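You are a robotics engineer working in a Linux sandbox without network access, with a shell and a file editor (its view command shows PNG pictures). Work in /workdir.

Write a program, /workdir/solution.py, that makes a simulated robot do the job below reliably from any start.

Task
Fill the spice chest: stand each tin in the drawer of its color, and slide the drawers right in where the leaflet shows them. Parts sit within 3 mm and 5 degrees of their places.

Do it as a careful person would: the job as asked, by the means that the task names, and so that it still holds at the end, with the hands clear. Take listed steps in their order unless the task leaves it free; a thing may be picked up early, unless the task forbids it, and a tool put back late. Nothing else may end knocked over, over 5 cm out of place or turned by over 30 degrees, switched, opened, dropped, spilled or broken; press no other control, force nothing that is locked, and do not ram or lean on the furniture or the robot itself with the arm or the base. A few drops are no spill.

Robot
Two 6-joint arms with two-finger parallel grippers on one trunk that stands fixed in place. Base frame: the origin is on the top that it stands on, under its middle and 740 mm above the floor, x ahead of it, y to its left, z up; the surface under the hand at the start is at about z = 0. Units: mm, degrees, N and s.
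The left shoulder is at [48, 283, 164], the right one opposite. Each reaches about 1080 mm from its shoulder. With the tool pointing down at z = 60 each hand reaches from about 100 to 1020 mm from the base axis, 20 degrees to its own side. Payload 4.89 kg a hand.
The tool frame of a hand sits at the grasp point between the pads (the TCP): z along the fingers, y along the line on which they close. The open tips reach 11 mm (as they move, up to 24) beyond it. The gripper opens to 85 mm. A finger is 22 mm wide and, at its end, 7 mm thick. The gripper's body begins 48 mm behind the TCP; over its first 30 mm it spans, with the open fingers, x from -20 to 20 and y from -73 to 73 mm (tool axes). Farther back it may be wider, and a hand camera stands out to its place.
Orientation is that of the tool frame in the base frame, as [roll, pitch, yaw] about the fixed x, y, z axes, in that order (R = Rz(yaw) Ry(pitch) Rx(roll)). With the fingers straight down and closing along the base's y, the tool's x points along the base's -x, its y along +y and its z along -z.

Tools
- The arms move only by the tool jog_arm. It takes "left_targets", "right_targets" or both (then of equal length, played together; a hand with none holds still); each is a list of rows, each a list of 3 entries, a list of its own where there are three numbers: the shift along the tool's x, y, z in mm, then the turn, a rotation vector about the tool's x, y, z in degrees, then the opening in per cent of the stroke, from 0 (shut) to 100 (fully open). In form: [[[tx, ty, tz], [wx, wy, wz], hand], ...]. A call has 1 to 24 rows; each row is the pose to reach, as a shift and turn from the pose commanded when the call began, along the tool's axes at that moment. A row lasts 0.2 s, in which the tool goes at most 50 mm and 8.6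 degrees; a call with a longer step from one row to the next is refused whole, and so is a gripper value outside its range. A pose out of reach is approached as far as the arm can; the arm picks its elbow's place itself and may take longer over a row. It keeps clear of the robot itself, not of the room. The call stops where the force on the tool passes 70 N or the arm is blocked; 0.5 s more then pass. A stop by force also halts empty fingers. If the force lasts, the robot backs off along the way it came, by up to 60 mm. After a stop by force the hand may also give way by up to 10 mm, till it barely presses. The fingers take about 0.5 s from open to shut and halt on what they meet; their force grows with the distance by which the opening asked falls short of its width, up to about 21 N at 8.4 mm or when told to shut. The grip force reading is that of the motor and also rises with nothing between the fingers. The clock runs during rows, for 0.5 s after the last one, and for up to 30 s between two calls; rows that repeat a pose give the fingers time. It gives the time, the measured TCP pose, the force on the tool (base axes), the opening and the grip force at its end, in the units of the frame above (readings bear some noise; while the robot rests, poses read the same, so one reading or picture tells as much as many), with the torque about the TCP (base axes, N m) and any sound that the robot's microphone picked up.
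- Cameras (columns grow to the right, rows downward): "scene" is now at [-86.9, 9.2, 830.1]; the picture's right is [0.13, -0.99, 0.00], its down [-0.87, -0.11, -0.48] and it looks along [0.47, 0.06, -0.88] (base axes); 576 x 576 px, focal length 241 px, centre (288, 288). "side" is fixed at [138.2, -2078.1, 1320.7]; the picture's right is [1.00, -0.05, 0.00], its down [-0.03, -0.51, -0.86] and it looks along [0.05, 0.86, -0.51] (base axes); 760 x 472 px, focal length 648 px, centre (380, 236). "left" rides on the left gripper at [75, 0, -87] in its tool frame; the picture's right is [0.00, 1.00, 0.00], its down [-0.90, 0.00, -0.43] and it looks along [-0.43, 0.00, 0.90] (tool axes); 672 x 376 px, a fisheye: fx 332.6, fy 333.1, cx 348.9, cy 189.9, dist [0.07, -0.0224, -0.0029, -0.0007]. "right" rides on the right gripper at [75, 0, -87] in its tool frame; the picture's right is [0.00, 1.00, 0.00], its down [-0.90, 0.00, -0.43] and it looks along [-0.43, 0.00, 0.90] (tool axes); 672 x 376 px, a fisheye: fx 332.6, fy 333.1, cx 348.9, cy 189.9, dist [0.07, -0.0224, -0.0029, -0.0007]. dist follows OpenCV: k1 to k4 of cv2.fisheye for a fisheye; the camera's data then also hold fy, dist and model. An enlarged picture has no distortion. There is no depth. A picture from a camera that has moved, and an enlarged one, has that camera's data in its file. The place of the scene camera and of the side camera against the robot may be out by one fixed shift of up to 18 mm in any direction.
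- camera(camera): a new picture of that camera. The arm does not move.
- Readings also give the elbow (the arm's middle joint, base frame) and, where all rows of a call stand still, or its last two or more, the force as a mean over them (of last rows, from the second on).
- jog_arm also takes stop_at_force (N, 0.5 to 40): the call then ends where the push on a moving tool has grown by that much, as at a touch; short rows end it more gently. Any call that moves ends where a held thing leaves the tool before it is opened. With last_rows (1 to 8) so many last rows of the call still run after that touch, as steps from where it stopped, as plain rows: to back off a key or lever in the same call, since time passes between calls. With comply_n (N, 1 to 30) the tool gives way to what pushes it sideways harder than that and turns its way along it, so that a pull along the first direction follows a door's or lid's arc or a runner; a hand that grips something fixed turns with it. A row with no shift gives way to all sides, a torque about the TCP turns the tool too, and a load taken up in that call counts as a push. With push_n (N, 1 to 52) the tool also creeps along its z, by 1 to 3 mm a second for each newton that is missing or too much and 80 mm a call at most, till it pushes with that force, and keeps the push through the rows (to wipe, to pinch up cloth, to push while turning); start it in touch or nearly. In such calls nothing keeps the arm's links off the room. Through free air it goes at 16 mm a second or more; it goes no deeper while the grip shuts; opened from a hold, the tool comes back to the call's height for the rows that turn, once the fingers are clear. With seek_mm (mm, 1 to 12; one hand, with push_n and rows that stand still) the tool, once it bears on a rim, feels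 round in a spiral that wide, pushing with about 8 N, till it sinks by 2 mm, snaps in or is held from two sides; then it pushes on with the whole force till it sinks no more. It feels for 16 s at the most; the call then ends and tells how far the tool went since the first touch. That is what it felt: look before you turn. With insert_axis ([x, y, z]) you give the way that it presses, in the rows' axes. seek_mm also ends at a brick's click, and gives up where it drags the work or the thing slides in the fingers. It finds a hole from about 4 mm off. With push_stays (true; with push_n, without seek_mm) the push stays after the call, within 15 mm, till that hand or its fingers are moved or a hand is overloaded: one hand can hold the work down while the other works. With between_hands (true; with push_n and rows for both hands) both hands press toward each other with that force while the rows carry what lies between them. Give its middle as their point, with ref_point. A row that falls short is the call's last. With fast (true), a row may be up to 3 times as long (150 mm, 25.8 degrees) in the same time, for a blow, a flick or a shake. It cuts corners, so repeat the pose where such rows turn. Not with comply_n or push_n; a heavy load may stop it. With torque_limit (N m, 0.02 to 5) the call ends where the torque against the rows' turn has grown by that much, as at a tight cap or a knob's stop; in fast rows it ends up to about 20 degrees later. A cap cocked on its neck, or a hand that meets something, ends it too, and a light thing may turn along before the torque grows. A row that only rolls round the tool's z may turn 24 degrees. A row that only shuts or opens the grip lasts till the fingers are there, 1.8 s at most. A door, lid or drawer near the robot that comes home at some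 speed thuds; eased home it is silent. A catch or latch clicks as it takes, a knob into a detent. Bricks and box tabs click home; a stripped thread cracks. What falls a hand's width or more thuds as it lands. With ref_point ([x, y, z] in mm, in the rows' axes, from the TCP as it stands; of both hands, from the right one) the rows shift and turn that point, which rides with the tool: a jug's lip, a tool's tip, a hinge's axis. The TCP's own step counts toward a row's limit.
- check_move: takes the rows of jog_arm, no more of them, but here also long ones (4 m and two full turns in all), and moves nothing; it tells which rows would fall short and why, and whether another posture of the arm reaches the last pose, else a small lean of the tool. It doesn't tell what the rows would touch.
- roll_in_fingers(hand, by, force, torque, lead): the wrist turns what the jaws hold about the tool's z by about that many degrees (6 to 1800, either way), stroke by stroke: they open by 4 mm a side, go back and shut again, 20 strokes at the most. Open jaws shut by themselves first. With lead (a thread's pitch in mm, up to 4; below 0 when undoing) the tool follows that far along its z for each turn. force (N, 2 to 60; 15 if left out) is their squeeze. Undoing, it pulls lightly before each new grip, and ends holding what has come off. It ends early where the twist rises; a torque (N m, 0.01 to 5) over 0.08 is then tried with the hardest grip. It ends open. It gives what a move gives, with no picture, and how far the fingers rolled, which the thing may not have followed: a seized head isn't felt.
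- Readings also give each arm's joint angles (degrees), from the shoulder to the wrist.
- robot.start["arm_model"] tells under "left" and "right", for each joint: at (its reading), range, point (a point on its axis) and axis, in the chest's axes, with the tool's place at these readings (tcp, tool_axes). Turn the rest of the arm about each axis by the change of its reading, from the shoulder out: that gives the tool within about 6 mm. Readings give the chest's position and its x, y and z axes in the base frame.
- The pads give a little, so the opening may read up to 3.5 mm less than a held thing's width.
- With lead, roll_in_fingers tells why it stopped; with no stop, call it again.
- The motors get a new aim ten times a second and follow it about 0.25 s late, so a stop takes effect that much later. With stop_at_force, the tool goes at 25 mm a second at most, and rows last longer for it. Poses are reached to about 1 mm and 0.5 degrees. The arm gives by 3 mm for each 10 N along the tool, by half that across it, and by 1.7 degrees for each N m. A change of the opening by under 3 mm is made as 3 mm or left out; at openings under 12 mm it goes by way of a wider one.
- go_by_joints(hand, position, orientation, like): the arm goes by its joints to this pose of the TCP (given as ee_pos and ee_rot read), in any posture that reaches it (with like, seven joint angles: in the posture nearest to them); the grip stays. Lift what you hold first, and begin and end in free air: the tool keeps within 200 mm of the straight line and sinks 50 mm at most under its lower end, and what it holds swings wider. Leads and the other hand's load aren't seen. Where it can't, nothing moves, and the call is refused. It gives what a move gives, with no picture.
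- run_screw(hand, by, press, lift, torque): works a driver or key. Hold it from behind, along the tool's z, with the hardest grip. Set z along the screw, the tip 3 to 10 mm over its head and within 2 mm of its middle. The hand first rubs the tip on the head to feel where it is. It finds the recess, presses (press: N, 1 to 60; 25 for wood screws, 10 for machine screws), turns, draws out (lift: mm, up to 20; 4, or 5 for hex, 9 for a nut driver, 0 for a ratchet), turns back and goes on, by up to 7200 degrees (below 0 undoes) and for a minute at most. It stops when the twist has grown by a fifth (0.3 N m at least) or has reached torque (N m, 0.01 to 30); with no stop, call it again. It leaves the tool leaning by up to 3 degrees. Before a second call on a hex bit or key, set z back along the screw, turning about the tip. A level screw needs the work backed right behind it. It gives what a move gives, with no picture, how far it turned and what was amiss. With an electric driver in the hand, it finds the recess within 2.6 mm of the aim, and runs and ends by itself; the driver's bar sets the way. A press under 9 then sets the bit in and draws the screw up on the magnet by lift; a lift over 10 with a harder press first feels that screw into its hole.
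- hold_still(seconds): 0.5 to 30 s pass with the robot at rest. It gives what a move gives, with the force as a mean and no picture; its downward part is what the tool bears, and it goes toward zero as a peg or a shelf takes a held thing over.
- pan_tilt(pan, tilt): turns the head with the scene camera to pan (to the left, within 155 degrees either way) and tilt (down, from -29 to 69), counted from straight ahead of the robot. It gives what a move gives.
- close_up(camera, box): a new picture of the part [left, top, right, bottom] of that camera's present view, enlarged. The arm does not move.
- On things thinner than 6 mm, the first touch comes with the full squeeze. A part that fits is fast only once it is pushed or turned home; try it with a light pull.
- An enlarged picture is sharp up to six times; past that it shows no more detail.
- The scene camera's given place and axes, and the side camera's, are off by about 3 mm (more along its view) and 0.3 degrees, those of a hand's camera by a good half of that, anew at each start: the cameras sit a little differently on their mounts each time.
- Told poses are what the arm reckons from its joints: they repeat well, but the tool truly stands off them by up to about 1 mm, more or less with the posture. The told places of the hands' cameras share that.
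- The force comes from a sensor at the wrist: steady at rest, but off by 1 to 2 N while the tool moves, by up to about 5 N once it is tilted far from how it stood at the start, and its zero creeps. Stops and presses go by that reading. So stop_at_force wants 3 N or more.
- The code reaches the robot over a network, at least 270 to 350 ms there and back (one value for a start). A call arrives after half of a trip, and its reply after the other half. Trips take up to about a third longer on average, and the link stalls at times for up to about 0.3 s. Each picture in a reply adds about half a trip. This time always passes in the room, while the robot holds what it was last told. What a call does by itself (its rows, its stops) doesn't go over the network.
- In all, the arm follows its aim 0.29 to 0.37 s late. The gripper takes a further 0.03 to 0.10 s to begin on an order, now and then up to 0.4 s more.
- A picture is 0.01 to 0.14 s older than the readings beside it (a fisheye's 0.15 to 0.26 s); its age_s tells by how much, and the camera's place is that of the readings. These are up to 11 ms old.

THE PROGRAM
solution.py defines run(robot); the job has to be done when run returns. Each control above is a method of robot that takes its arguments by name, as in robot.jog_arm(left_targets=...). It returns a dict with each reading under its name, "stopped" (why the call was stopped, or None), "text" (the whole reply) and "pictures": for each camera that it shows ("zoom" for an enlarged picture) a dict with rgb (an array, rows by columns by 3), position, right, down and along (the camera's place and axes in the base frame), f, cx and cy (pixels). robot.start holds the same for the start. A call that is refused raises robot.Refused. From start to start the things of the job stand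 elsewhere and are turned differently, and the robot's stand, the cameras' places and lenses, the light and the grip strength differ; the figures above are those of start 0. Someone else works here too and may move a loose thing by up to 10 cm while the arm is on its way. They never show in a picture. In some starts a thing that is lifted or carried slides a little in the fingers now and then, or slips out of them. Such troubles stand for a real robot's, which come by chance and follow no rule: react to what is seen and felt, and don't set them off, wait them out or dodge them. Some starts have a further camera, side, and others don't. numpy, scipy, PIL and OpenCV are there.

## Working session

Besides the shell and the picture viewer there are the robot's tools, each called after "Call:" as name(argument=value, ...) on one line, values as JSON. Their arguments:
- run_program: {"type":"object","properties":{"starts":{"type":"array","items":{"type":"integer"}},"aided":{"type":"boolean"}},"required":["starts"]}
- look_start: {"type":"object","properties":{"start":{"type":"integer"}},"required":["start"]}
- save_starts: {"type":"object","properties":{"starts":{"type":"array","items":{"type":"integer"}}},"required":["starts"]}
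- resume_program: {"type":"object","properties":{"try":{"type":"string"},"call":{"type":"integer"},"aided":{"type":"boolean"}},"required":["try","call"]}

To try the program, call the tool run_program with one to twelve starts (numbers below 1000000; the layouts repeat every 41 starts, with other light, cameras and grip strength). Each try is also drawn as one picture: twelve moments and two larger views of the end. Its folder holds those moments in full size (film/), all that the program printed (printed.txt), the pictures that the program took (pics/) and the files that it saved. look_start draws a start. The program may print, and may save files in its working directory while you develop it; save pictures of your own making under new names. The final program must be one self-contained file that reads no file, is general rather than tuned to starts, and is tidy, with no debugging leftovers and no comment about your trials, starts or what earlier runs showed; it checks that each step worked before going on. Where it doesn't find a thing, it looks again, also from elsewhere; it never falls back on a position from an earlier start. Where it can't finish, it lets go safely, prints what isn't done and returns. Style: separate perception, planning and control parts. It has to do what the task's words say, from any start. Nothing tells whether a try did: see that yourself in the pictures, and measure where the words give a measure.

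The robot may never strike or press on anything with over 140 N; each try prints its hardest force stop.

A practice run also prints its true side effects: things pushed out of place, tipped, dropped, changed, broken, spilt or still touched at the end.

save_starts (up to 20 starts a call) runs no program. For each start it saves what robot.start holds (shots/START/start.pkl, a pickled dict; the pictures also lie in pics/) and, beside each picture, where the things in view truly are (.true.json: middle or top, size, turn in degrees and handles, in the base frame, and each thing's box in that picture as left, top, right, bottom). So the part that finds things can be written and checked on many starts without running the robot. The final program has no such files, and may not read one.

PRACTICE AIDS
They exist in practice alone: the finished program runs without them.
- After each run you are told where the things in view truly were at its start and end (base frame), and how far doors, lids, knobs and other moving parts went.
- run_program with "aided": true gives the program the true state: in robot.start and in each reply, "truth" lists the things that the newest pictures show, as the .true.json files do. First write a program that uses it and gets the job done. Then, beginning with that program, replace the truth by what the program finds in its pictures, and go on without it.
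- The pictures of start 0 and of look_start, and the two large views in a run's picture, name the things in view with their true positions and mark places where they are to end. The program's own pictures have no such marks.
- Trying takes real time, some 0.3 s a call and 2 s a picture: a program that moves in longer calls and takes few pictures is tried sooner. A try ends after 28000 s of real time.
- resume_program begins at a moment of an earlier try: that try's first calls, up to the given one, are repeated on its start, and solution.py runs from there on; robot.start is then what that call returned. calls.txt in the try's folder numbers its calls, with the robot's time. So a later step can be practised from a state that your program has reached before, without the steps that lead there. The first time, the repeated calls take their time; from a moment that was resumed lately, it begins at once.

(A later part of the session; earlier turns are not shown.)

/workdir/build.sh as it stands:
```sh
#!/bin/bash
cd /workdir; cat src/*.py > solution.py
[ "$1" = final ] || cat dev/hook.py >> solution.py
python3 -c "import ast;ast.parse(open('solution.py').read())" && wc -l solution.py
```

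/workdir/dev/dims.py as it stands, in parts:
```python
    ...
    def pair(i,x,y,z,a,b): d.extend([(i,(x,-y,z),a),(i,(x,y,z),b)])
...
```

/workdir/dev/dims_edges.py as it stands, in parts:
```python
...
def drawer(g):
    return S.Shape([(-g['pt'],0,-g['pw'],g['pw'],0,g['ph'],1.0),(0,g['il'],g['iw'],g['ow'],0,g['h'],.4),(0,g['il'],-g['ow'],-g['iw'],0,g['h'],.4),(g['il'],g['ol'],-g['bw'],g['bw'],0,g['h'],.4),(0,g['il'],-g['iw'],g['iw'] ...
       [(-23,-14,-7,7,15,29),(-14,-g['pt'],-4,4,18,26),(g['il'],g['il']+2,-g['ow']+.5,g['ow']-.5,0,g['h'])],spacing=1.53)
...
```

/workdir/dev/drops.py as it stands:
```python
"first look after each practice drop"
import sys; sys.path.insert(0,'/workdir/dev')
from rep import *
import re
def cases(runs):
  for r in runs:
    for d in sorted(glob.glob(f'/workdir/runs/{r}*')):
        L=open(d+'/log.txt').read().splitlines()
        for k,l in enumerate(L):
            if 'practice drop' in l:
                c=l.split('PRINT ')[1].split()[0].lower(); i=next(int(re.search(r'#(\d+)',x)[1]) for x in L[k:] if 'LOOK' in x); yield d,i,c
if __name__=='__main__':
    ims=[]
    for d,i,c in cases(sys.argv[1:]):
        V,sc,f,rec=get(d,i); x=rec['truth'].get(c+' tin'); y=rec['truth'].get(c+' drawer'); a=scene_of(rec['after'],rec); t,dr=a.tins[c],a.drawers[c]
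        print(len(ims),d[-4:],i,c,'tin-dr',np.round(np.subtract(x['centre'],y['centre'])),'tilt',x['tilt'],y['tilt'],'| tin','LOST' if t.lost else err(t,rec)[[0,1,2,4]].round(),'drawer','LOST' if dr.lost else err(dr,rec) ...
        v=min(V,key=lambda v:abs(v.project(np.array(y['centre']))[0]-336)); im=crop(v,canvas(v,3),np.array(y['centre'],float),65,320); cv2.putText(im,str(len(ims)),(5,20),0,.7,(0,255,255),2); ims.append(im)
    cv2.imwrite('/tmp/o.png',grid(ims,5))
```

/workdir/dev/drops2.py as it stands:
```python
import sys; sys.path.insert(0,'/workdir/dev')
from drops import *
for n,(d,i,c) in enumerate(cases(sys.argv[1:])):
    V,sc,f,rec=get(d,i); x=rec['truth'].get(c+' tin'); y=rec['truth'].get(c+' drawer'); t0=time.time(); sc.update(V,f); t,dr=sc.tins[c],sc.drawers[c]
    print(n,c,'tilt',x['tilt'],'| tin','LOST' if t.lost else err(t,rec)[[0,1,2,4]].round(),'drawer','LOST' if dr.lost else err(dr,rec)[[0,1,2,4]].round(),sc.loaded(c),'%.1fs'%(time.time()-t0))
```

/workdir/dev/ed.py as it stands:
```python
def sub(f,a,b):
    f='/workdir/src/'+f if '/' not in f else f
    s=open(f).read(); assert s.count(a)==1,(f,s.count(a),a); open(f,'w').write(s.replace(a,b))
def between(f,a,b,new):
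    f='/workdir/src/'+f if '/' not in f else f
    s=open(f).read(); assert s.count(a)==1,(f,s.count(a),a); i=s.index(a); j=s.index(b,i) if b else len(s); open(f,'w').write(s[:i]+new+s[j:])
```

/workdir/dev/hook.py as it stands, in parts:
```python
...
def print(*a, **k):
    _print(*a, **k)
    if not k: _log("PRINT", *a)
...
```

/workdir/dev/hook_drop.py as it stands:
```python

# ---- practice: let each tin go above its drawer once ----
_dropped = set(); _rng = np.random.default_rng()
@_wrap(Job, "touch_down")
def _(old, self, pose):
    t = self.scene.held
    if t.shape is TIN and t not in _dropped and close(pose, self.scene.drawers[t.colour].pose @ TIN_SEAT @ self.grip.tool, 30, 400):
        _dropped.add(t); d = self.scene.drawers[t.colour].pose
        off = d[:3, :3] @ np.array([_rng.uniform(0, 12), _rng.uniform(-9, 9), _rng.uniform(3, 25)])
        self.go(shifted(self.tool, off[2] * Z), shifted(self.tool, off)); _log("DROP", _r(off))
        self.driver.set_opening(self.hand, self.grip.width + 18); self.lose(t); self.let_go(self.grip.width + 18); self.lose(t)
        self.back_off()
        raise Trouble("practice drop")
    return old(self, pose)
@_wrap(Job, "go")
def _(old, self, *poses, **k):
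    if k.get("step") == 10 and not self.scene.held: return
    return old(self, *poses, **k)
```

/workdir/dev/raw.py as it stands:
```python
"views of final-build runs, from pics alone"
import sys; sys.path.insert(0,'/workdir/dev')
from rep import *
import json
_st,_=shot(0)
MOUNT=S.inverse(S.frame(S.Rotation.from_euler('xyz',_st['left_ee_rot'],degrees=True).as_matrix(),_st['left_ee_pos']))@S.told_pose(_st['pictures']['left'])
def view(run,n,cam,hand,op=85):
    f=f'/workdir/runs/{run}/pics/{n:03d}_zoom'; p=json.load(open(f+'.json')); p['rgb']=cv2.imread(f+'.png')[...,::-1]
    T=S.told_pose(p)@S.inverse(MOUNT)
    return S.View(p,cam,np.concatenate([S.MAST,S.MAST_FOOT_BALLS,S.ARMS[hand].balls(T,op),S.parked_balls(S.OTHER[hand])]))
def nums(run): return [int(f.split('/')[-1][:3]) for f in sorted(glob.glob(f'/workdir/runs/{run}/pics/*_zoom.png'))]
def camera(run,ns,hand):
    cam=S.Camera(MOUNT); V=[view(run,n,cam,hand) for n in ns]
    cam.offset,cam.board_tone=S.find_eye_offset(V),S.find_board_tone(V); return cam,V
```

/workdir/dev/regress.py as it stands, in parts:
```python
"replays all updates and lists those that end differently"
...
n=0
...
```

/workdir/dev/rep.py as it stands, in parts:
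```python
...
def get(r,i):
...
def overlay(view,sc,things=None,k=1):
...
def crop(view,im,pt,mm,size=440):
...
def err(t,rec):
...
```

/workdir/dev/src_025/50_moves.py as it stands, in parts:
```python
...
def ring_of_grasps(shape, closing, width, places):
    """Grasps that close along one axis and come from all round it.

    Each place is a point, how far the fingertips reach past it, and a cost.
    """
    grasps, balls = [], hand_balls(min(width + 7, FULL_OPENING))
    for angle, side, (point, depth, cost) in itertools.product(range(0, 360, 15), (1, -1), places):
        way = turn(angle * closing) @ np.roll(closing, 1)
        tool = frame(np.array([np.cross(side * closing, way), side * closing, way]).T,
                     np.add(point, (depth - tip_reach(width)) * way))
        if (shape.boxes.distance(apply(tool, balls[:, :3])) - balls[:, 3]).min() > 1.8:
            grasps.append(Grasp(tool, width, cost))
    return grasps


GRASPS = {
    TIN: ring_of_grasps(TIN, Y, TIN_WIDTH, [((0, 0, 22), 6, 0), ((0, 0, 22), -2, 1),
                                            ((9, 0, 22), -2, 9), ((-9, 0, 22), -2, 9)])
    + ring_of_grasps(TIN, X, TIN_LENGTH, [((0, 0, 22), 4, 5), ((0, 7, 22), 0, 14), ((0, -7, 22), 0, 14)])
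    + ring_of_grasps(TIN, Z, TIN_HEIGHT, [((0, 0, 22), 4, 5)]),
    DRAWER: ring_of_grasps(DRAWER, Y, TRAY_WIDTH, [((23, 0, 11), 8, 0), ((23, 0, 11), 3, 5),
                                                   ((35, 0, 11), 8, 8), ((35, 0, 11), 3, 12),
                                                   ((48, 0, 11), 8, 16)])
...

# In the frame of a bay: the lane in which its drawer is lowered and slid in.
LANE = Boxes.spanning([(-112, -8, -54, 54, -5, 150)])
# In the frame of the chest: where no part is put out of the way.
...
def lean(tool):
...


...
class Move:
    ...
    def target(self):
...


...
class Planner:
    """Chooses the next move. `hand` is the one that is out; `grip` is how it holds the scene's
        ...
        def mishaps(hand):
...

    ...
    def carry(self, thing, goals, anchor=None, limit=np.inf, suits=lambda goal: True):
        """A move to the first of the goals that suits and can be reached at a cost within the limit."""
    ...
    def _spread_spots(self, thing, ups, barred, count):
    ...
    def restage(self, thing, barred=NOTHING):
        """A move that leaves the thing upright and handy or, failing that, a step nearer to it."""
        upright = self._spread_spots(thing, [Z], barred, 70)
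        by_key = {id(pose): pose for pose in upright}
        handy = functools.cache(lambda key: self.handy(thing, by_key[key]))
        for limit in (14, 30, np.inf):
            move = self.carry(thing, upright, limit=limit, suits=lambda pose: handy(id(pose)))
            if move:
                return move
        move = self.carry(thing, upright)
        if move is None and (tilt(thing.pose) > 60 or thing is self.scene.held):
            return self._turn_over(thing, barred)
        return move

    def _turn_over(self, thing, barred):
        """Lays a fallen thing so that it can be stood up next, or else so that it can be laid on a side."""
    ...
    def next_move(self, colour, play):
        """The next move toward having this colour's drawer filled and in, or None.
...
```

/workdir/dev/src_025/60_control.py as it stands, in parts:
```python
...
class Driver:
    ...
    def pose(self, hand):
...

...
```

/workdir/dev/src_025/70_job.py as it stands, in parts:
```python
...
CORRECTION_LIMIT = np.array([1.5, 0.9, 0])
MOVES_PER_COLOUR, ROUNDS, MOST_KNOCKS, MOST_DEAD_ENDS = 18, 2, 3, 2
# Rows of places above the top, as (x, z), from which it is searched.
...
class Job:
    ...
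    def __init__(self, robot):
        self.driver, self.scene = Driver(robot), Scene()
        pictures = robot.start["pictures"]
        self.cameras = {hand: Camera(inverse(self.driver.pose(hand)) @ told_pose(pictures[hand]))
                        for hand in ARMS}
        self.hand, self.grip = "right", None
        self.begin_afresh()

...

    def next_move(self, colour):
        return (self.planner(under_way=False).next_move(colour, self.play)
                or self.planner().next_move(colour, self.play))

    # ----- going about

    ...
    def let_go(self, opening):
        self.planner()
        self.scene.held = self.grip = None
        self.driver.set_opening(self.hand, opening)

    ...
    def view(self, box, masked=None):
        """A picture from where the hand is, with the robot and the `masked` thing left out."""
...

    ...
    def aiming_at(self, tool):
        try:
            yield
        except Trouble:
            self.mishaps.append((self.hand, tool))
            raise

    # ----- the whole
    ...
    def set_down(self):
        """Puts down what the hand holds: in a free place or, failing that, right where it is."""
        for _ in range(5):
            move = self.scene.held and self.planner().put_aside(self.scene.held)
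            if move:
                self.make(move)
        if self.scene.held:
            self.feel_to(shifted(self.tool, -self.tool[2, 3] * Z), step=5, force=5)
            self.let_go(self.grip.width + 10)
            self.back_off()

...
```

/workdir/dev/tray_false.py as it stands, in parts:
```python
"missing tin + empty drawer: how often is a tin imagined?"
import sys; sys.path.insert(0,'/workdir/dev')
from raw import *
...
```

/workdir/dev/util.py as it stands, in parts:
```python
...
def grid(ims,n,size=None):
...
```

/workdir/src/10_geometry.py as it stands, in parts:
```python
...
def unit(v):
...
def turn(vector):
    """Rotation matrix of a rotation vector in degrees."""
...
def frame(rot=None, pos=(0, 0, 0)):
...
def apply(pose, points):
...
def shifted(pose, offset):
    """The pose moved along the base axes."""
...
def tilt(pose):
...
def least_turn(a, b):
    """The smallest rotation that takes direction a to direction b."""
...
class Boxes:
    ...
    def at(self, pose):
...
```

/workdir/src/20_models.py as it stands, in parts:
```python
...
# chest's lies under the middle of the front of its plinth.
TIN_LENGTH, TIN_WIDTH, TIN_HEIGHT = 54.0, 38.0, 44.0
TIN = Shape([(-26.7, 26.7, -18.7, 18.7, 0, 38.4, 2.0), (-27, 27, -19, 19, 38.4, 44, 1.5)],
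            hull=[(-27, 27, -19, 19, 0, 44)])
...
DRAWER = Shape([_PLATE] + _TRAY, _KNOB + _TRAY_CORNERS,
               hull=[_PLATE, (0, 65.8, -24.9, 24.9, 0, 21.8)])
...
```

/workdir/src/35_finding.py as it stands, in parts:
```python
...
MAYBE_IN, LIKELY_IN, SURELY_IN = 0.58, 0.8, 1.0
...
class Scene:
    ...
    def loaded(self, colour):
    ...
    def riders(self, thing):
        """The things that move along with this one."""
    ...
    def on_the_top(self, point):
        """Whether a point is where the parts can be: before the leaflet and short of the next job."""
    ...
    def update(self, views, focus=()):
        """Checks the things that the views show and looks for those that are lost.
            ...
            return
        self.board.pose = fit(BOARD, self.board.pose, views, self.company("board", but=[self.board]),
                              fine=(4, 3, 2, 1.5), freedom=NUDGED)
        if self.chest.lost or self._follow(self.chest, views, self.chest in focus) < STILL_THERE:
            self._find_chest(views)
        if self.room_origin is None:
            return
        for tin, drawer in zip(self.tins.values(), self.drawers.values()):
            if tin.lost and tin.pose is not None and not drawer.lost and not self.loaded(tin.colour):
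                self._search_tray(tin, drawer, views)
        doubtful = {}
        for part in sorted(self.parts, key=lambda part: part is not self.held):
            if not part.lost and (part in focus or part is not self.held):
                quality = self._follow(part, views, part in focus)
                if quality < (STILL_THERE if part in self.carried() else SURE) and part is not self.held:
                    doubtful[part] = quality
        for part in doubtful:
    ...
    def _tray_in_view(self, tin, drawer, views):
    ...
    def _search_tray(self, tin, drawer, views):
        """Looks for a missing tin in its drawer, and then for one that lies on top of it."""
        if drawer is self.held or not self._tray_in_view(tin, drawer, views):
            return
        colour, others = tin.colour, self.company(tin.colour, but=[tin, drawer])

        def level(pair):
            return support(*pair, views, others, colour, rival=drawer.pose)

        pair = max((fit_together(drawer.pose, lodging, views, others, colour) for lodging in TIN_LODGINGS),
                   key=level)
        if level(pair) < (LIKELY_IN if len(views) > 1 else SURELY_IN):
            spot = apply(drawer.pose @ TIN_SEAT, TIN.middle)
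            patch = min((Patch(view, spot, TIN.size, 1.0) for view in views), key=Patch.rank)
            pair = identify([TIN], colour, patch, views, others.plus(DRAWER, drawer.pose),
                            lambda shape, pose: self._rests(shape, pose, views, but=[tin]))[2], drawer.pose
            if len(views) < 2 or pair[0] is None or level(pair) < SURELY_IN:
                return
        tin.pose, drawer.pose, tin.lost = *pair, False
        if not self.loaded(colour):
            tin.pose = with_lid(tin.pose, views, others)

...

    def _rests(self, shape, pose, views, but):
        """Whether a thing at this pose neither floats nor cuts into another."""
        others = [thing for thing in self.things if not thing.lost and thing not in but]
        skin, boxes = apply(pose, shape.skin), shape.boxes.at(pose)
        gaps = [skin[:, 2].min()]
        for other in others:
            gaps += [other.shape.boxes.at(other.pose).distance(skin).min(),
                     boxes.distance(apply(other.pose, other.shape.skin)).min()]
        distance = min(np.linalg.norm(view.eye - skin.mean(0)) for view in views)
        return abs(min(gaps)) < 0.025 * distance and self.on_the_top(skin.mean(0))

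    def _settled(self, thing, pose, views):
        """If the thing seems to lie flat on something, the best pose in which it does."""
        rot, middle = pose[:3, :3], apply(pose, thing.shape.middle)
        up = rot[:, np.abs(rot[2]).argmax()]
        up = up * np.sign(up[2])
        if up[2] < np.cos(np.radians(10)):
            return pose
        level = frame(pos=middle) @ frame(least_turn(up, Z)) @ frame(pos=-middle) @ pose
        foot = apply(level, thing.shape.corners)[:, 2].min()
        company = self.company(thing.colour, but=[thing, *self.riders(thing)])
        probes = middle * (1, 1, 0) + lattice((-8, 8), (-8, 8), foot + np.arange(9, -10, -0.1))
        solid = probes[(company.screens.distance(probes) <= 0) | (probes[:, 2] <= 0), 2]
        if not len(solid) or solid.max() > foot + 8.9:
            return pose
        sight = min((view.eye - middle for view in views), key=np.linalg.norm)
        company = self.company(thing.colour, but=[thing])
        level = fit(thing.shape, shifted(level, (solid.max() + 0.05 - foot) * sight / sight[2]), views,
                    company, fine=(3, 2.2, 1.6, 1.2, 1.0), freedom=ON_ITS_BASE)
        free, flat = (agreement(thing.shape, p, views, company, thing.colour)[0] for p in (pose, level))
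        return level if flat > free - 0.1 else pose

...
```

```bash
cd /workdir && cat > /tmp/e.py <<'EOF'
import sys; sys.path.insert(0,'/workdir/dev')
from ed import *
sub('35_finding.py','''            if tin.lost and tin.pose is not None and not drawer.lost and not self.loaded(tin.colour):''','''            if tin.lost and tin.pose is not None and not drawer.lost:''')
sub('35_finding.py','''        if drawer is self.held or not self._tray_in_view(tin, drawer, views):''','''        if len(views) < 2 or drawer is self.held or not self._tray_in_view(tin, drawer, views):''')
sub('35_finding.py','''        if level(pair) < (LIKELY_IN if len(views) > 1 else SURELY_IN):''','''        if level(pair) < LIKELY_IN:''')
sub('35_finding.py','''            if len(views) < 2 or pair[0] is None or level(pair) < SURELY_IN:''','''            if pair[0] is None or level(pair) < SURELY_IN:''')
EOF
python3 /tmp/e.py && ./build.sh final && (python3 dev/drops2.py 025 & timeout 550 python3 dev/tray_false.py 023_start600 023_start601 > /tmp/tt.txt; wait; cat /tmp/tt.txt)
```

```text
2388 solution.py
0 red tilt 0 | tin [-0. -1.  0.  0.] drawer [-0. -0. -0.  0.] True 1.3s
1 yellow tilt 55 | tin [-1. -1.  0. -1.] drawer [-0. -1. -0.  0.] False 0.9s
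2 blue tilt 55 | tin [-0. -0. -0. -1.] drawer [-0. -1. -1.  0.] False 8.6s
3 green tilt 0 | tin [-1. -0. -0.  0.] drawer [ 0. -0. -1.  0.] True 1.2s
4 cream tilt 0 | tin [-1.  0.  0.  0.] drawer [ 0. -1. -0.  0.] True 1.1s
5 red tilt 0 | tin [-0.  0. -0.  0.] drawer [-1. -0. -1.  0.] True 1.2s
6 yellow tilt 51 | tin [-1.  1. -0.  3.] drawer [-0. -0. -1.  0.] False 1.1s
7 blue tilt 23 | tin [-1.  0.  1.  0.] drawer [-1. -0. -0.  0.] False 1.0s
8 green tilt 53 | tin [-0. -0.  0.  1.] drawer [-1. -1. -0.  0.] False 1.2s
9 cream tilt 55 | tin [-2.  0. -0. -1.] drawer [-0.  0. -1.  0.] False 1.3s
10 red tilt 0 | tin [-1.  1. -0.  0.] drawer [-1.  1. -1.  0.] True 3.7s
11 yellow tilt 0 | tin [-1. -1. -0.  0.] drawer [-1.  0. -1.  0.] True 3.0s
12 blue tilt 26 | tin [-1.  0. -0. -3.] drawer [-1.  0. -0.  0.] False 1.1s
13 green tilt 55 | tin [-1. -1. -0. -1.] drawer [-2.  0. -1.  0.] False 1.1s
14 cream tilt 53 | tin [-1.  0.  0.  1.] drawer [-1.  1. -0.  0.] False 0.9s
15 red tilt 54 | tin [ 2. -1.  0. -0.] drawer [ 1. -1. -0.  0.] False 0.7s
16 yellow tilt 0 | tin [ 5. -3.  4. 18.] drawer [ 1.  0. -1.  0.] False 1.9s
17 blue tilt 0 | tin [-0.  0.  0.  0.] drawer [ 0.  1. -0.  0.] True 1.3s
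18 green tilt 23 | tin [ 4. -0. -7.  2.] drawer [ 0.  1. -1.  0.] False 5.6s
19 cream tilt 0 | tin [ 1. -0. -0.  0.] drawer [ 1. -0. -1.  0.] True 0.9s
63
```

```bash
cd /workdir && cat > /tmp/e.py <<'EOF'
import sys; sys.path.insert(0,'/workdir/dev')
from ed import *
sub('50_moves.py','''        way = turn(angle * closing) @ np.roll(closing, 1)''','''        way = turn(angle * closing) @ least_turn(Y, closing) @ Z''')
sub('50_moves.py','''    + ring_of_grasps(TIN, Z, TIN_HEIGHT, [((0, 0, 22), 4, 5)]),''','''    + ring_of_grasps(TIN, Z, TIN_HEIGHT, [((0, 0, 22), 4, 5)])
    + [grasp for side in (1, -1) for grasp in ring_of_grasps(
        TIN, unit(np.array([0, side * TIN_WIDTH, TIN_HEIGHT])), TIN_DIAGONAL, [((0, 0, 22), 10, 40)])],''')
sub('20_models.py','''TIN_LENGTH, TIN_WIDTH, TIN_HEIGHT = 54.0, 38.0, 44.0''','''TIN_LENGTH, TIN_WIDTH, TIN_HEIGHT, TIN_DIAGONAL = 54.0, 38.0, 44.0, 56.5''')
sub('50_moves.py','''
# In the frame of a bay:''','''# Ways to stand a tin that is held across its corners on an edge, from where it tips onto a face.
EDGE_RESTS = {TIN: [turn(angle * X) @ Z for angle in (28, -28, 118, -118)], DRAWER: []}

# In the frame of a bay:''')
sub('50_moves.py','''            return self._turn_over(thing, barred)
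        return move
''','''            move = self._turn_over(thing, barred)
        return move or self.carry(thing, self._spread_spots(thing, EDGE_RESTS[thing.shape], barred, 70))
''')
sub('70_job.py','''MOVES_PER_COLOUR, ROUNDS, MOST_KNOCKS, MOST_DEAD_ENDS = 18, 2, 3, 2''','''MOVES_PER_COLOUR, ROUNDS, MOST_KNOCKS, MOST_DEAD_ENDS, MOST_FUMBLES = 18, 2, 3, 2, 3''')
sub('70_job.py','''        self.hand, self.grip = "right", None
''','''        self.hand, self.grip, self.fumbles = "right", None, 0
''')
sub('70_job.py','''        self.scene.held = self.grip = None
''','''        self.scene.held, self.grip, self.fumbles = None, None, 0
''')
sub('70_job.py','''    def next_move(self, colour):
''','''    def next_move(self, colour):
        """The next move, or None; a hold with which things keep going wrong leads nowhere."""
        if self.fumbles > MOST_FUMBLES:
            return None
''')
sub('70_job.py','''            self.mishaps.append((self.hand, tool))
''','''            self.mishaps.append((self.hand, tool))
            self.fumbles += self.scene.held is not None
''')
sub('70_job.py','''        for _ in range(5):
            move = self.scene.held''','''        for _ in range(3):
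            move = self.scene.held''')
EOF
python3 /tmp/e.py && ./build.sh final && cat > dev/drops3.py <<'EOF'
import sys; sys.path.insert(0,'/workdir/dev')
from drops import *
print(len(S.GRASPS[S.TIN]),len(S.GRASPS[S.DRAWER]))
for n,(d,i,c) in enumerate(cases(sys.argv[1:])):
    V,sc,f,rec=get(d,i); x=rec['truth'].get(c+' tin'); sc.update(V,f); t,dr=sc.tins[c],sc.drawers[c]
    if x['tilt']==0 and n!=16: continue
    t0=time.time(); hand='left' if d and np.linalg.norm(V[0].camera.offset)<0 else 'right'
    m=S.Planner(sc,hand).next_move(c,1.5) or S.Planner(sc,hand,margin=0).next_move(c,1.5)
    print(n,c,x['tilt'],None if m is None else (m.thing.name,m.hand,m.grasp.width,m.grasp.cost,'lean',round(S.lean(m.thing.pose@m.grasp.tool)),round(S.lean(m.target@m.grasp.tool)),'goal tilt',round(S.tilt(m.target)),m.anchor and m.anchor.name),'%.1fs'%(time.time()-t0),flush=True)
EOF
python3 dev/drops3.py 025
```

```text
2396 solution.py
480 264
1 yellow 55 ('yellow tin', 'right', 56.5, 40, 'lean', 5, 21, 'goal tilt', 28, None) 4.5s
2 blue 55 ('blue tin', 'right', 56.5, 40, 'lean', 5, 21, 'goal tilt', 28, None) 4.3s
6 yellow 51 ('yellow tin', 'right', 56.5, 40, 'lean', 5, 21, 'goal tilt', 28, None) 2.9s
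7 blue 23 ('blue tin', 'right', 38.0, 1, 'lean', 23, 0, 'goal tilt', 0, 'blue drawer') 0.1s
8 green 53 ('green tin', 'right', 56.5, 40, 'lean', 5, 21, 'goal tilt', 28, None) 4.2s
9 cream 55 ('cream tin', 'right', 56.5, 40, 'lean', 5, 21, 'goal tilt', 28, None) 5.5s
12 blue 26 ('blue tin', 'right', 38.0, 1, 'lean', 8, 15, 'goal tilt', 0, 'blue drawer') 0.1s
13 green 55 ('green tin', 'right', 56.5, 40, 'lean', 5, 21, 'goal tilt', 28, None) 4.7s
14 cream 53 ('cream tin', 'right', 56.5, 40, 'lean', 5, 21, 'goal tilt', 28, None) 6.6s
15 red 54 ('red tin', 'left', 56.5, 40, 'lean', 5, 21, 'goal tilt', 28, None) 4.6s
16 yellow 0 ('yellow tin', 'right', 38.0, 1, 'lean', 18, 0, 'goal tilt', 0, 'yellow drawer') 0.1s
18 green 23 ('green drawer', 'left', 57.0, 14, 'lean', 30, 30, 'goal tilt', 0, None) 6.3s
```

```bash
cd /workdir && cat > /tmp/g.py <<'EOF'
import sys; sys.path.insert(0,'/workdir/dev')
from drops import *
d,i,c=list(cases(['025']))[18]
V,sc,f,rec=get(d,i); t,dr=sc.tins[c],sc.drawers[c]
for name in ('_search_tray','_follow','_account_for'):
    def mk(name,old):
        def w(self,*a):
            r=old(self,*a); print(name,getattr(a[0],'name',''),r,t.lost,err(t,rec),dr.lost,err(dr,rec)); return r
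        return w
    setattr(S.Scene,name,mk(name,getattr(S.Scene,name)))
sc.update(V,f)
ims=[crop(v,overlay(v,sc,[t,dr],k=3),dr.middle,60,500) for v in V]; cv2.imwrite('/tmp/o.png',grid(ims,2))
EOF
python3 /tmp/g.py
```

```text
_follow chest 0.8789954148225827 True [  4.67  -5.84  -3.    -0.37 -22.57] False [ 0.16 -1.05 -0.53 -0.16  0.  ]
_search_tray green tin None False [0.75 0.82 0.47 0.47 0.  ] False [ 0.4   0.51 -0.53  0.03  0.  ]
_follow red drawer 0.8216449953460179 False [0.75 0.82 0.47 0.47 0.  ] False [ 0.4   0.51 -0.53  0.03  0.  ]
_follow yellow drawer 1.0 False [0.75 0.82 0.47 0.47 0.  ] False [ 0.4   0.51 -0.53  0.03  0.  ]
_follow blue drawer 1.0 False [0.75 0.82 0.47 0.47 0.  ] False [ 0.4   0.51 -0.53  0.03  0.  ]
_follow green drawer 0.8984918307383677 False [0.75 0.82 0.47 0.47 0.  ] False [ 0.4   0.51 -0.53  0.03  0.  ]
_follow cream drawer 0.20319914123975172 False [0.75 0.82 0.47 0.47 0.  ] False [ 0.4   0.51 -0.53  0.03  0.  ]
_follow red tin 0.6118155658069316 False [0.75 0.82 0.47 0.47 0.  ] False [ 0.4   0.51 -0.53  0.03  0.  ]
_follow yellow tin 1.0 False [0.75 0.82 0.47 0.47 0.  ] False [ 0.4   0.51 -0.53  0.03  0.  ]
_follow blue tin 1.0 False [0.75 0.82 0.47 0.47 0.  ] False [ 0.4   0.51 -0.53  0.03  0.  ]
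_follow green tin 0.7998232383017543 False [ 3.65 -0.35 -6.94 -0.68  1.61] False [ 0.4   0.51 -0.53  0.03  0.  ]
_follow cream tin 0.81659134768747 False [ 3.65 -0.35 -6.94 -0.68  1.61] False [ 0.4   0.51 -0.53  0.03  0.  ]
_account_for  None False [ 3.65 -0.35 -6.94 -0.68  1.61] False [ 0.4   0.51 -0.53  0.03  0.  ]
_account_for  None False [ 3.65 -0.35 -6.94 -0.68  1.61] False [ 0.4   0.51 -0.53  0.03  0.  ]
```

View /tmp/o.png

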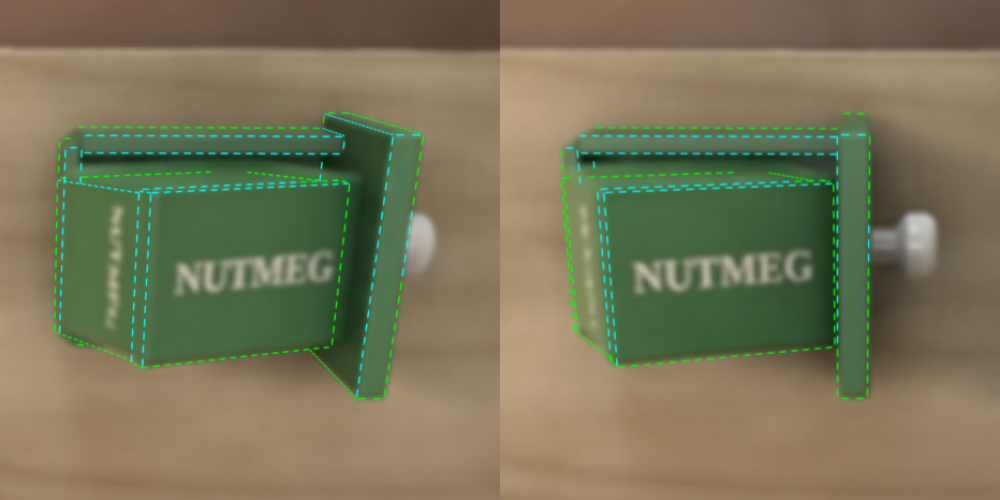

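```bash
cd /workdir && cat > /tmp/e.py <<'EOF'
import sys; sys.path.insert(0,'/workdir/dev')
from ed import *
between('35_finding.py','''    def _rests(self''','''        foot = apply(level''','''    def _gap(self, shape, pose, but):
        """The least gap between a thing at this pose and all else; below 0 where it cuts in."""
        skin, boxes = apply(pose, shape.skin), shape.boxes.at(pose)
        gaps = [skin[:, 2].min()]
        for other in [thing for thing in self.things if not thing.lost and thing not in but]:
            gaps += [other.shape.boxes.at(other.pose).distance(skin).min(),
                     boxes.distance(apply(other.pose, other.shape.skin)).min()]
        return min(gaps)

    def _rests(self, shape, pose, views, but):
        """Whether a thing at this pose neither floats nor cuts into another."""
        middle = apply(pose, shape.middle)
        distance = min(np.linalg.norm(view.eye - middle) for view in views)
        return abs(self._gap(shape, pose, but)) < 0.025 * distance and self.on_the_top(middle)

    def _settled(self, thing, pose, views):
        """The pose laid flat where it seems to be so, or else drawn out of what it cuts into."""
        sight = unit(min((view.eye - apply(pose, thing.shape.middle) for view in views), key=np.linalg.norm))
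        flat, but = self._laid_flat(thing, pose, views, sight), [thing, *self.riders(thing)]
        if flat is not None:
            return flat
        way = min(range(12), key=lambda way: 0.2 * way + max(
            0.5, -self._gap(thing.shape, shifted(pose, way * sight), but)))
        return shifted(pose, way * sight)

    def _laid_flat(self, thing, pose, views, sight):
        """If the thing seems to lie flat on something, the best pose in which it does."""
        rot, middle = pose[:3, :3], apply(pose, thing.shape.middle)
        up = rot[:, np.abs(rot[2]).argmax()]
        up = up * np.sign(up[2])
        if up[2] < np.cos(np.radians(10)):
            return None
        level = frame(pos=middle) @ frame(least_turn(up, Z)) @ frame(pos=-middle) @ pose
''')
sub('35_finding.py','''            return pose
        sight = min((view.eye - middle for view in views), key=np.linalg.norm)
''','''            return None
''')
sub('35_finding.py','''        return level if flat > free - 0.1 else pose''','''        return level if flat > free - 0.1 else None''')
EOF
python3 /tmp/e.py && ./build.sh final && python3 /tmp/g.py | tail -4; (timeout 560 python3 dev/regress.py 023_start600 > /tmp/r1.txt & timeout 560 python3 dev/regress.py 023_start601 023_start602 > /tmp/r2.txt; wait; cat /tmp/r1.txt /tmp/r2.txt | cut -c1-170)
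```

```text
2409 solution.py
_follow green tin 0.7114462897308202 False [0.75 0.82 0.47 0.47 0.  ] False [ 0.4   0.51 -0.53  0.03  0.  ]
_follow cream tin 0.81659134768747 False [0.75 0.82 0.47 0.47 0.  ] False [ 0.4   0.51 -0.53  0.03  0.  ]
_account_for  None True [0.75 0.82 0.47 0.47 0.  ] False [ 0.4   0.51 -0.53  0.03  0.  ]
_account_for  None True [0.75 0.82 0.47 0.47 0.  ] False [ 0.4   0.51 -0.53  0.03  0.  ]
023_start6000 1 red tin  lost False -> False [2.7 2.1] err new [ 0.35 -0.04 -0.   -0.73  0.  ] old [ 1.3  0.8 -2.6]
023_start6004 7 cream tin  lost False -> False [3. 0.] err new [-0.98 -0.46  0.83  0.21  2.99] old [ 1.5 -0.3 -0.9]
023_start6004 25 green tin  lost False -> False [3. 0.] err new [-0.63 -1.11  0.09 -0.18  1.25] old [ 0.3  0.5 -2.2]
228 updates
023_start6012 9 blue tin  lost False -> False [3. 0.] err new [-1.82 -1.09  0.24  0.04  1.22] old [-0.5  0.3 -2.1]
023_start6015 5 red tin  lost False -> False [3.1 2. ] err new [ 1.06 -0.09 -0.    0.15  0.  ] old [ 1.7  1.1 -3. ]
023_start6016 5 red tin  lost False -> False [2.  2.1] err new [ 1.2   0.73 -0.03 -0.17  0.  ] old [ 0.8  0.8 -1.6]
023_start6017 0 red drawer  lost False -> False [2. 0.] err new [ 1.21  0.19  0.45  1.92 -0.07] old [ 1.1  0.3 -1.5]
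023_start6017 0 green tin  lost False -> False [1.1 0.3] err new [0.98 0.23 1.01 1.65 1.26] old [ 1.   0.1 -0. ]
023_start6018 45 green tin  lost False -> False [1.5 2.1] err new [ 0.42  1.59 -0.03 -1.42  0.  ] old [ 0.4  1.5 -1.3]
023_start6019 1 red tin  lost False -> False [2.5 2.2] err new [ 0.39 -0.26  0.02 -0.76  0.  ] old [ 1.4  0.5 -2.5]
023_start6020 27 blue tin  lost False -> False [6.2 5.6] err new [ 0.46  0.28  0.05 -0.19  0.  ] old [ 4.5 -1.2 -2.4]
681 updates
```

```bash
cd /workdir; head -12 dev/simn.py | cut -c1-200; tail -12 dev/simn.py | cut -c1-220; (timeout 560 python3 dev/simn.py 7 $(seq 0 20) > /tmp/s1.txt 2>&1 & timeout 560 python3 dev/simn.py 7 $(seq 21 40) > /tmp/s2.txt 2>&1; wait; cat /tmp/s1.txt /tmp/s2.txt | cut -c1-140)
```

```text
"offline job with measuring and moving noise: simn.py SEED layouts..."
import sys; sys.path.insert(0,'/workdir/dev')
from sim import *
from scipy.spatial.transform import Rotation
class Noisy(SimJob):
    def __init__(s,n,seed):
        super().__init__(n); s.rng=g=np.random.default_rng([n,seed]); jog=s.fake.jog_arm
        def jog3(**k):
            r=jog(**k)
            for h in S.ARMS:
                rows=k.get(h+'_targets')
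                if rows and np.abs(rows[-1][0]).max()>8:
            sc.room_origin=s.T['board','board'][:3,3]*(1,1,0)
        sc.update=update; s.run()
if __name__=='__main__':
    S.OVERSHOOT=0; S.ROUNDS=1; out=[]
    S.print=lambda *a: out.append(a[0])
    for seed in map(int,sys.argv[1].split(',')):
      for n in map(int,sys.argv[2:]):
        t0=time.time(); j=Noisy(n,seed); out.clear()
        try: j.go_all()
        except S.Trouble as e: out.append('TROUBLE '+str(e))
        ok=all(j.done(c) for c in S.LEAFLET)
        print(n,seed,'OK' if ok else 'FAIL',round(time.time()-t0),'s',j.fake.calls,*out,flush=True)
0 7 OK 6 s 252
1 7 OK 7 s 287
2 7 OK 9 s 246
3 7 OK 7 s 263
4 7 OK 8 s 259
5 7 OK 7 s 254
6 7 OK 6 s 245
7 7 OK 5 s 229
8 7 OK 5 s 243
9 7 OK 8 s 261
10 7 OK 10 s 244
11 7 OK 12 s 247
12 7 OK 10 s 249
13 7 OK 12 s 259
14 7 OK 7 s 227
15 7 OK 6 s 263
16 7 OK 6 s 241
17 7 OK 8 s 274
18 7 OK 10 s 270
19 7 OK 4 s 231
20 7 OK 5 s 253
21 7 OK 7 s 259
22 7 OK 6 s 275
23 7 OK 6 s 276
24 7 OK 9 s 232
25 7 OK 9 s 270
26 7 OK 13 s 247
27 7 OK 12 s 275
28 7 OK 15 s 259
29 7 OK 8 s 256
30 7 OK 4 s 249
31 7 OK 8 s 265
32 7 OK 10 s 259
33 7 OK 11 s 265
34 7 OK 5 s 245
35 7 OK 6 s 271
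36 7 OK 5 s 248
37 7 OK 7 s 255
38 7 OK 5 s 267
39 7 OK 8 s 272
40 7 OK 7 s 277
```

```bash
cd /workdir && ./build.sh && cat dev/hook_drop.py >> solution.py
```

```text
2477 solution.py
```

Call:
run_program(starts=[6029,6030,6024,6021], aided=true)

```text
start 6029: the program ran to its end; ended at 1206 s after 522 calls; force stops 0; side effects: none; picture: runs/026_start6029/film.png
truly, at the start (base frame, mm): red spice drawer middle [165.0, -74.0, 38.0], turned 126.0 degrees; cinnamon tin middle [354.0, 428.0, 36.0], turned -60.0 degrees; yellow spice drawer middle [261.0, 253.0, 43.0], turned 158.0 degrees; ginger tin middle [401.0, -183.0, 36.0], turned 180.0 degrees; blue spice drawer middle [163.0, -201.0, 36.0], turned -88.0 degrees; cloves tin middle [411.0, 340.0, 36.0], turned -123.0 degrees; green spice drawer middle [172.0, 44.0, 39.0], turned -59.0 degrees; nutmeg tin middle [207.0, 391.0, 36.0], turned -166.0 degrees; cream spice drawer middle [232.0, 149.0, 43.0], turned -105.0 degrees; allspice tin middle [389.0, -80.0, 36.0], turned -90.0 degrees; spice chest leaflet middle [644.0, -162.0, 133.0], turned -88.0 degrees; spice chest middle [409.0, 100.0, 107.0], turned -90.0 degrees; birch pastry board middle [349.0, 100.0, 7.0], turned -90.0 degrees
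truly, at the end (base frame, mm): red spice drawer middle [391.0, 163.0, 71.0], turned -90.0 degrees; cinnamon tin middle [400.0, 163.0, 68.0], turned -90.0 degrees; yellow spice drawer middle [391.0, 100.0, 71.0], turned -90.0 degrees; ginger tin middle [400.0, 100.0, 68.0], turned -90.0 degrees; blue spice drawer middle [391.0, 36.0, 71.0], turned -90.0 degrees; cloves tin middle [399.0, 37.0, 68.0], turned -90.0 degrees; green spice drawer middle [431.0, 131.0, 134.0], turned -90.0 degrees; nutmeg tin middle [442.0, 130.0, 131.0], turned -91.0 degrees; cream spice drawer middle [431.0, 68.0, 134.0], turned -90.0 degrees; allspice tin middle [440.0, 69.0, 131.0], turned -91.0 degrees; spice chest middle [409.0, 100.0, 107.0], turned -90.0 degrees; birch pastry board middle [349.0, 100.0, 7.0], turned -90.0 degrees
Red tin: practice drop.
Yellow tin: practice drop.
Blue tin: the blue tin slipped out of the fingers.
Blue tin: practice drop.
No way was found to go on with the blue drawer.
Green tin: the fingers did not close on the green tin as they should.
Green tin: practice drop.
Cream tin: practice drop.
All five drawers are filled and in.

start 6030: the program ran to its end; ended at 1205 s after 559 calls; force stops 0; side effects: none; picture: runs/026_start6030/film.png
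truly, at the start (base frame, mm): red spice drawer middle [150.0, -224.0, 35.0], turned 32.0 degrees; cinnamon tin middle [333.0, 288.0, 36.0], turned 159.0 degrees; yellow spice drawer middle [246.0, 190.0, 43.0], turned 142.0 degrees; ginger tin middle [387.0, -242.0, 36.0], turned 73.0 degrees; blue spice drawer middle [218.0, -397.0, 39.0], turned -5.0 degrees; cloves tin middle [375.0, 196.0, 36.0], turned 14.0 degrees; green spice drawer middle [147.0, -94.0, 29.0], turned 164.0 degrees; nutmeg tin middle [161.0, 232.0, 22.0], turned -1.0 degrees; cream spice drawer middle [170.0, 67.0, 37.0], turned 5.0 degrees; allspice tin middle [349.0, -167.0, 36.0], turned -144.0 degrees; spice chest leaflet middle [636.0, -337.0, 133.0], turned -87.0 degrees; spice chest middle [409.0, 0.0, 107.0], turned -90.0 degrees; birch pastry board middle [349.0, 0.0, 7.0], turned -90.0 degrees
truly, at the end (base frame, mm): red spice drawer middle [391.0, 63.0, 71.0], turned -90.0 degrees; cinnamon tin middle [400.0, 62.0, 68.0], turned 90.0 degrees; yellow spice drawer middle [391.0, -1.0, 71.0], turned -90.0 degrees; ginger tin middle [400.0, -1.0, 68.0], turned -90.0 degrees; blue spice drawer middle [391.0, -64.0, 71.0], turned -90.0 degrees; cloves tin middle [401.0, -65.0, 68.0], turned 89.0 degrees; green spice drawer middle [431.0, 31.0, 134.0], turned -90.0 degrees; nutmeg tin middle [440.0, 32.0, 131.0], turned 89.0 degrees; cream spice drawer middle [431.0, -32.0, 134.0], turned -90.0 degrees; allspice tin middle [440.0, -32.0, 131.0], turned 91.0 degrees; spice chest middle [409.0, 0.0, 107.0], turned -90.0 degrees; birch pastry board middle [349.0, 0.0, 7.0], turned -90.0 degrees
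truly, parts that move: red gift box left inner wall turns from 90 (shut) to 0 (open) degrees: 0 at the start, 0 to 0 on the way, 0 at the end; red gift box left wall top turns from 90 (shut) to 0 (open) degrees: 0 at the start, 0 to 0 on the way, 0 at the end
Red tin: practice drop.
Red drawer: the red drawer slipped out of the fingers.
Yellow tin: practice drop.
Blue tin: practice drop.
Green tin: the green tin slipped out of the fingers.
Green tin: practice drop.
Cream tin: practice drop.
All five drawers are filled and in.

start 6024: the program ran to its end; ended at 1226 s after 561 calls; force stops 0; side effects: none; picture: runs/026_start6024/film.png
truly, at the start (base frame, mm): red spice drawer middle [171.0, -24.0, 38.0], turned 6.0 degrees; cinnamon tin middle [365.0, 444.0, 36.0], turned -58.0 degrees; yellow spice drawer middle [223.0, 342.0, 43.0], turned -93.0 degrees; ginger tin middle [283.0, -117.0, 36.0], turned 72.0 degrees; blue spice drawer middle [173.0, -164.0, 39.0], turned -137.0 degrees; cloves tin middle [379.0, 330.0, 36.0], turned -90.0 degrees; green spice drawer middle [235.0, 108.0, 43.0], turned 46.0 degrees; nutmeg tin middle [226.0, 457.0, 36.0], turned 128.0 degrees; cream spice drawer middle [245.0, 240.0, 43.0], turned -90.0 degrees; allspice tin middle [401.0, -84.0, 36.0], turned 3.0 degrees; spice chest leaflet middle [648.0, -150.0, 133.0], turned -90.0 degrees; spice chest middle [409.0, 150.0, 107.0], turned -90.0 degrees; birch pastry board middle [349.0, 150.0, 7.0], turned -90.0 degrees
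truly, at the end (base frame, mm): red spice drawer middle [390.0, 213.0, 71.0], turned -90.0 degrees; cinnamon tin middle [401.0, 213.0, 68.0], turned -91.0 degrees; yellow spice drawer middle [391.0, 149.0, 71.0], turned -90.0 degrees; ginger tin middle [400.0, 148.0, 68.0], turned 90.0 degrees; blue spice drawer middle [391.0, 86.0, 71.0], turned -90.0 degrees; cloves tin middle [399.0, 87.0, 68.0], turned -91.0 degrees; green spice drawer middle [430.0, 181.0, 134.0], turned -90.0 degrees; nutmeg tin middle [440.0, 181.0, 131.0], turned 90.0 degrees; cream spice drawer middle [431.0, 118.0, 134.0], turned -90.0 degrees; allspice tin middle [442.0, 118.0, 131.0], turned 91.0 degrees; spice chest middle [409.0, 150.0, 107.0], turned -90.0 degrees; birch pastry board middle [349.0, 150.0, 7.0], turned -90.0 degrees
Red tin: practice drop.
Yellow drawer: the yellow drawer slipped out of the fingers.
Yellow drawer: the yellow drawer slipped out of the fingers.
Yellow tin: practice drop.
Blue tin: practice drop.
Green tin: practice drop.
Green tin: the green tin cannot go where it was meant to.
Cream tin: practice drop.
All five drawers are filled and in.

start 6021: the program ran to its end; ended at 1092 s after 515 calls; force stops 0; side effects: none; picture: runs/026_start6021/film.png
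truly, at the start (base frame, mm): red spice drawer middle [277.0, -199.0, 43.0], turned -146.0 degrees; cinnamon tin middle [329.0, 325.0, 36.0], turned -6.0 degrees; yellow spice drawer middle [266.0, 197.0, 43.0], turned 73.0 degrees; ginger tin middle [369.0, -210.0, 36.0], turned -90.0 degrees; blue spice drawer middle [198.0, -295.0, 43.0], turned -90.0 degrees; cloves tin middle [413.0, 209.0, 36.0], turned -25.0 degrees; green spice drawer middle [255.0, -30.0, 43.0], turned 171.0 degrees; nutmeg tin middle [150.0, 324.0, 19.0], turned -18.0 degrees; cream spice drawer middle [152.0, 141.0, 34.0], turned 10.0 degrees; allspice tin middle [389.0, -130.0, 36.0], turned -90.0 degrees; spice chest leaflet middle [638.0, -234.0, 133.0], turned -87.0 degrees; spice chest middle [409.0, 50.0, 107.0], turned -90.0 degrees; birch pastry board middle [349.0, 50.0, 7.0], turned -90.0 degrees
truly, at the end (base frame, mm): red spice drawer middle [391.0, 113.0, 71.0], turned -90.0 degrees; cinnamon tin middle [400.0, 113.0, 68.0], turned 89.0 degrees; yellow spice drawer middle [391.0, 49.0, 71.0], turned -90.0 degrees; ginger tin middle [400.0, 49.0, 68.0], turned -90.0 degrees; blue spice drawer middle [391.0, -15.0, 71.0], turned -90.0 degrees; cloves tin middle [401.0, -15.0, 68.0], turned 89.0 degrees; green spice drawer middle [431.0, 81.0, 134.0], turned -90.0 degrees; nutmeg tin middle [439.0, 81.0, 131.0], turned -90.0 degrees; cream spice drawer middle [431.0, 17.0, 134.0], turned -90.0 degrees; allspice tin middle [440.0, 19.0, 131.0], turned -90.0 degrees; spice chest middle [409.0, 50.0, 107.0], turned -90.0 degrees; birch pastry board middle [349.0, 50.0, 7.0], turned -90.0 degrees
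truly, parts that move: red gift box left inner wall turns from 90 (shut) to 0 (open) degrees: 0 at the start, 0 to 0 on the way, 0 at the end
Red tin: practice drop.
Yellow tin: practice drop.
Yellow tin: the yellow tin cannot go where it was meant to.
Blue tin: practice drop.
Blue tin: the blue tin did not come down as far as it should.
Green tin: practice drop.
Cream tin: practice drop.
All five drawers are filled and in.
```

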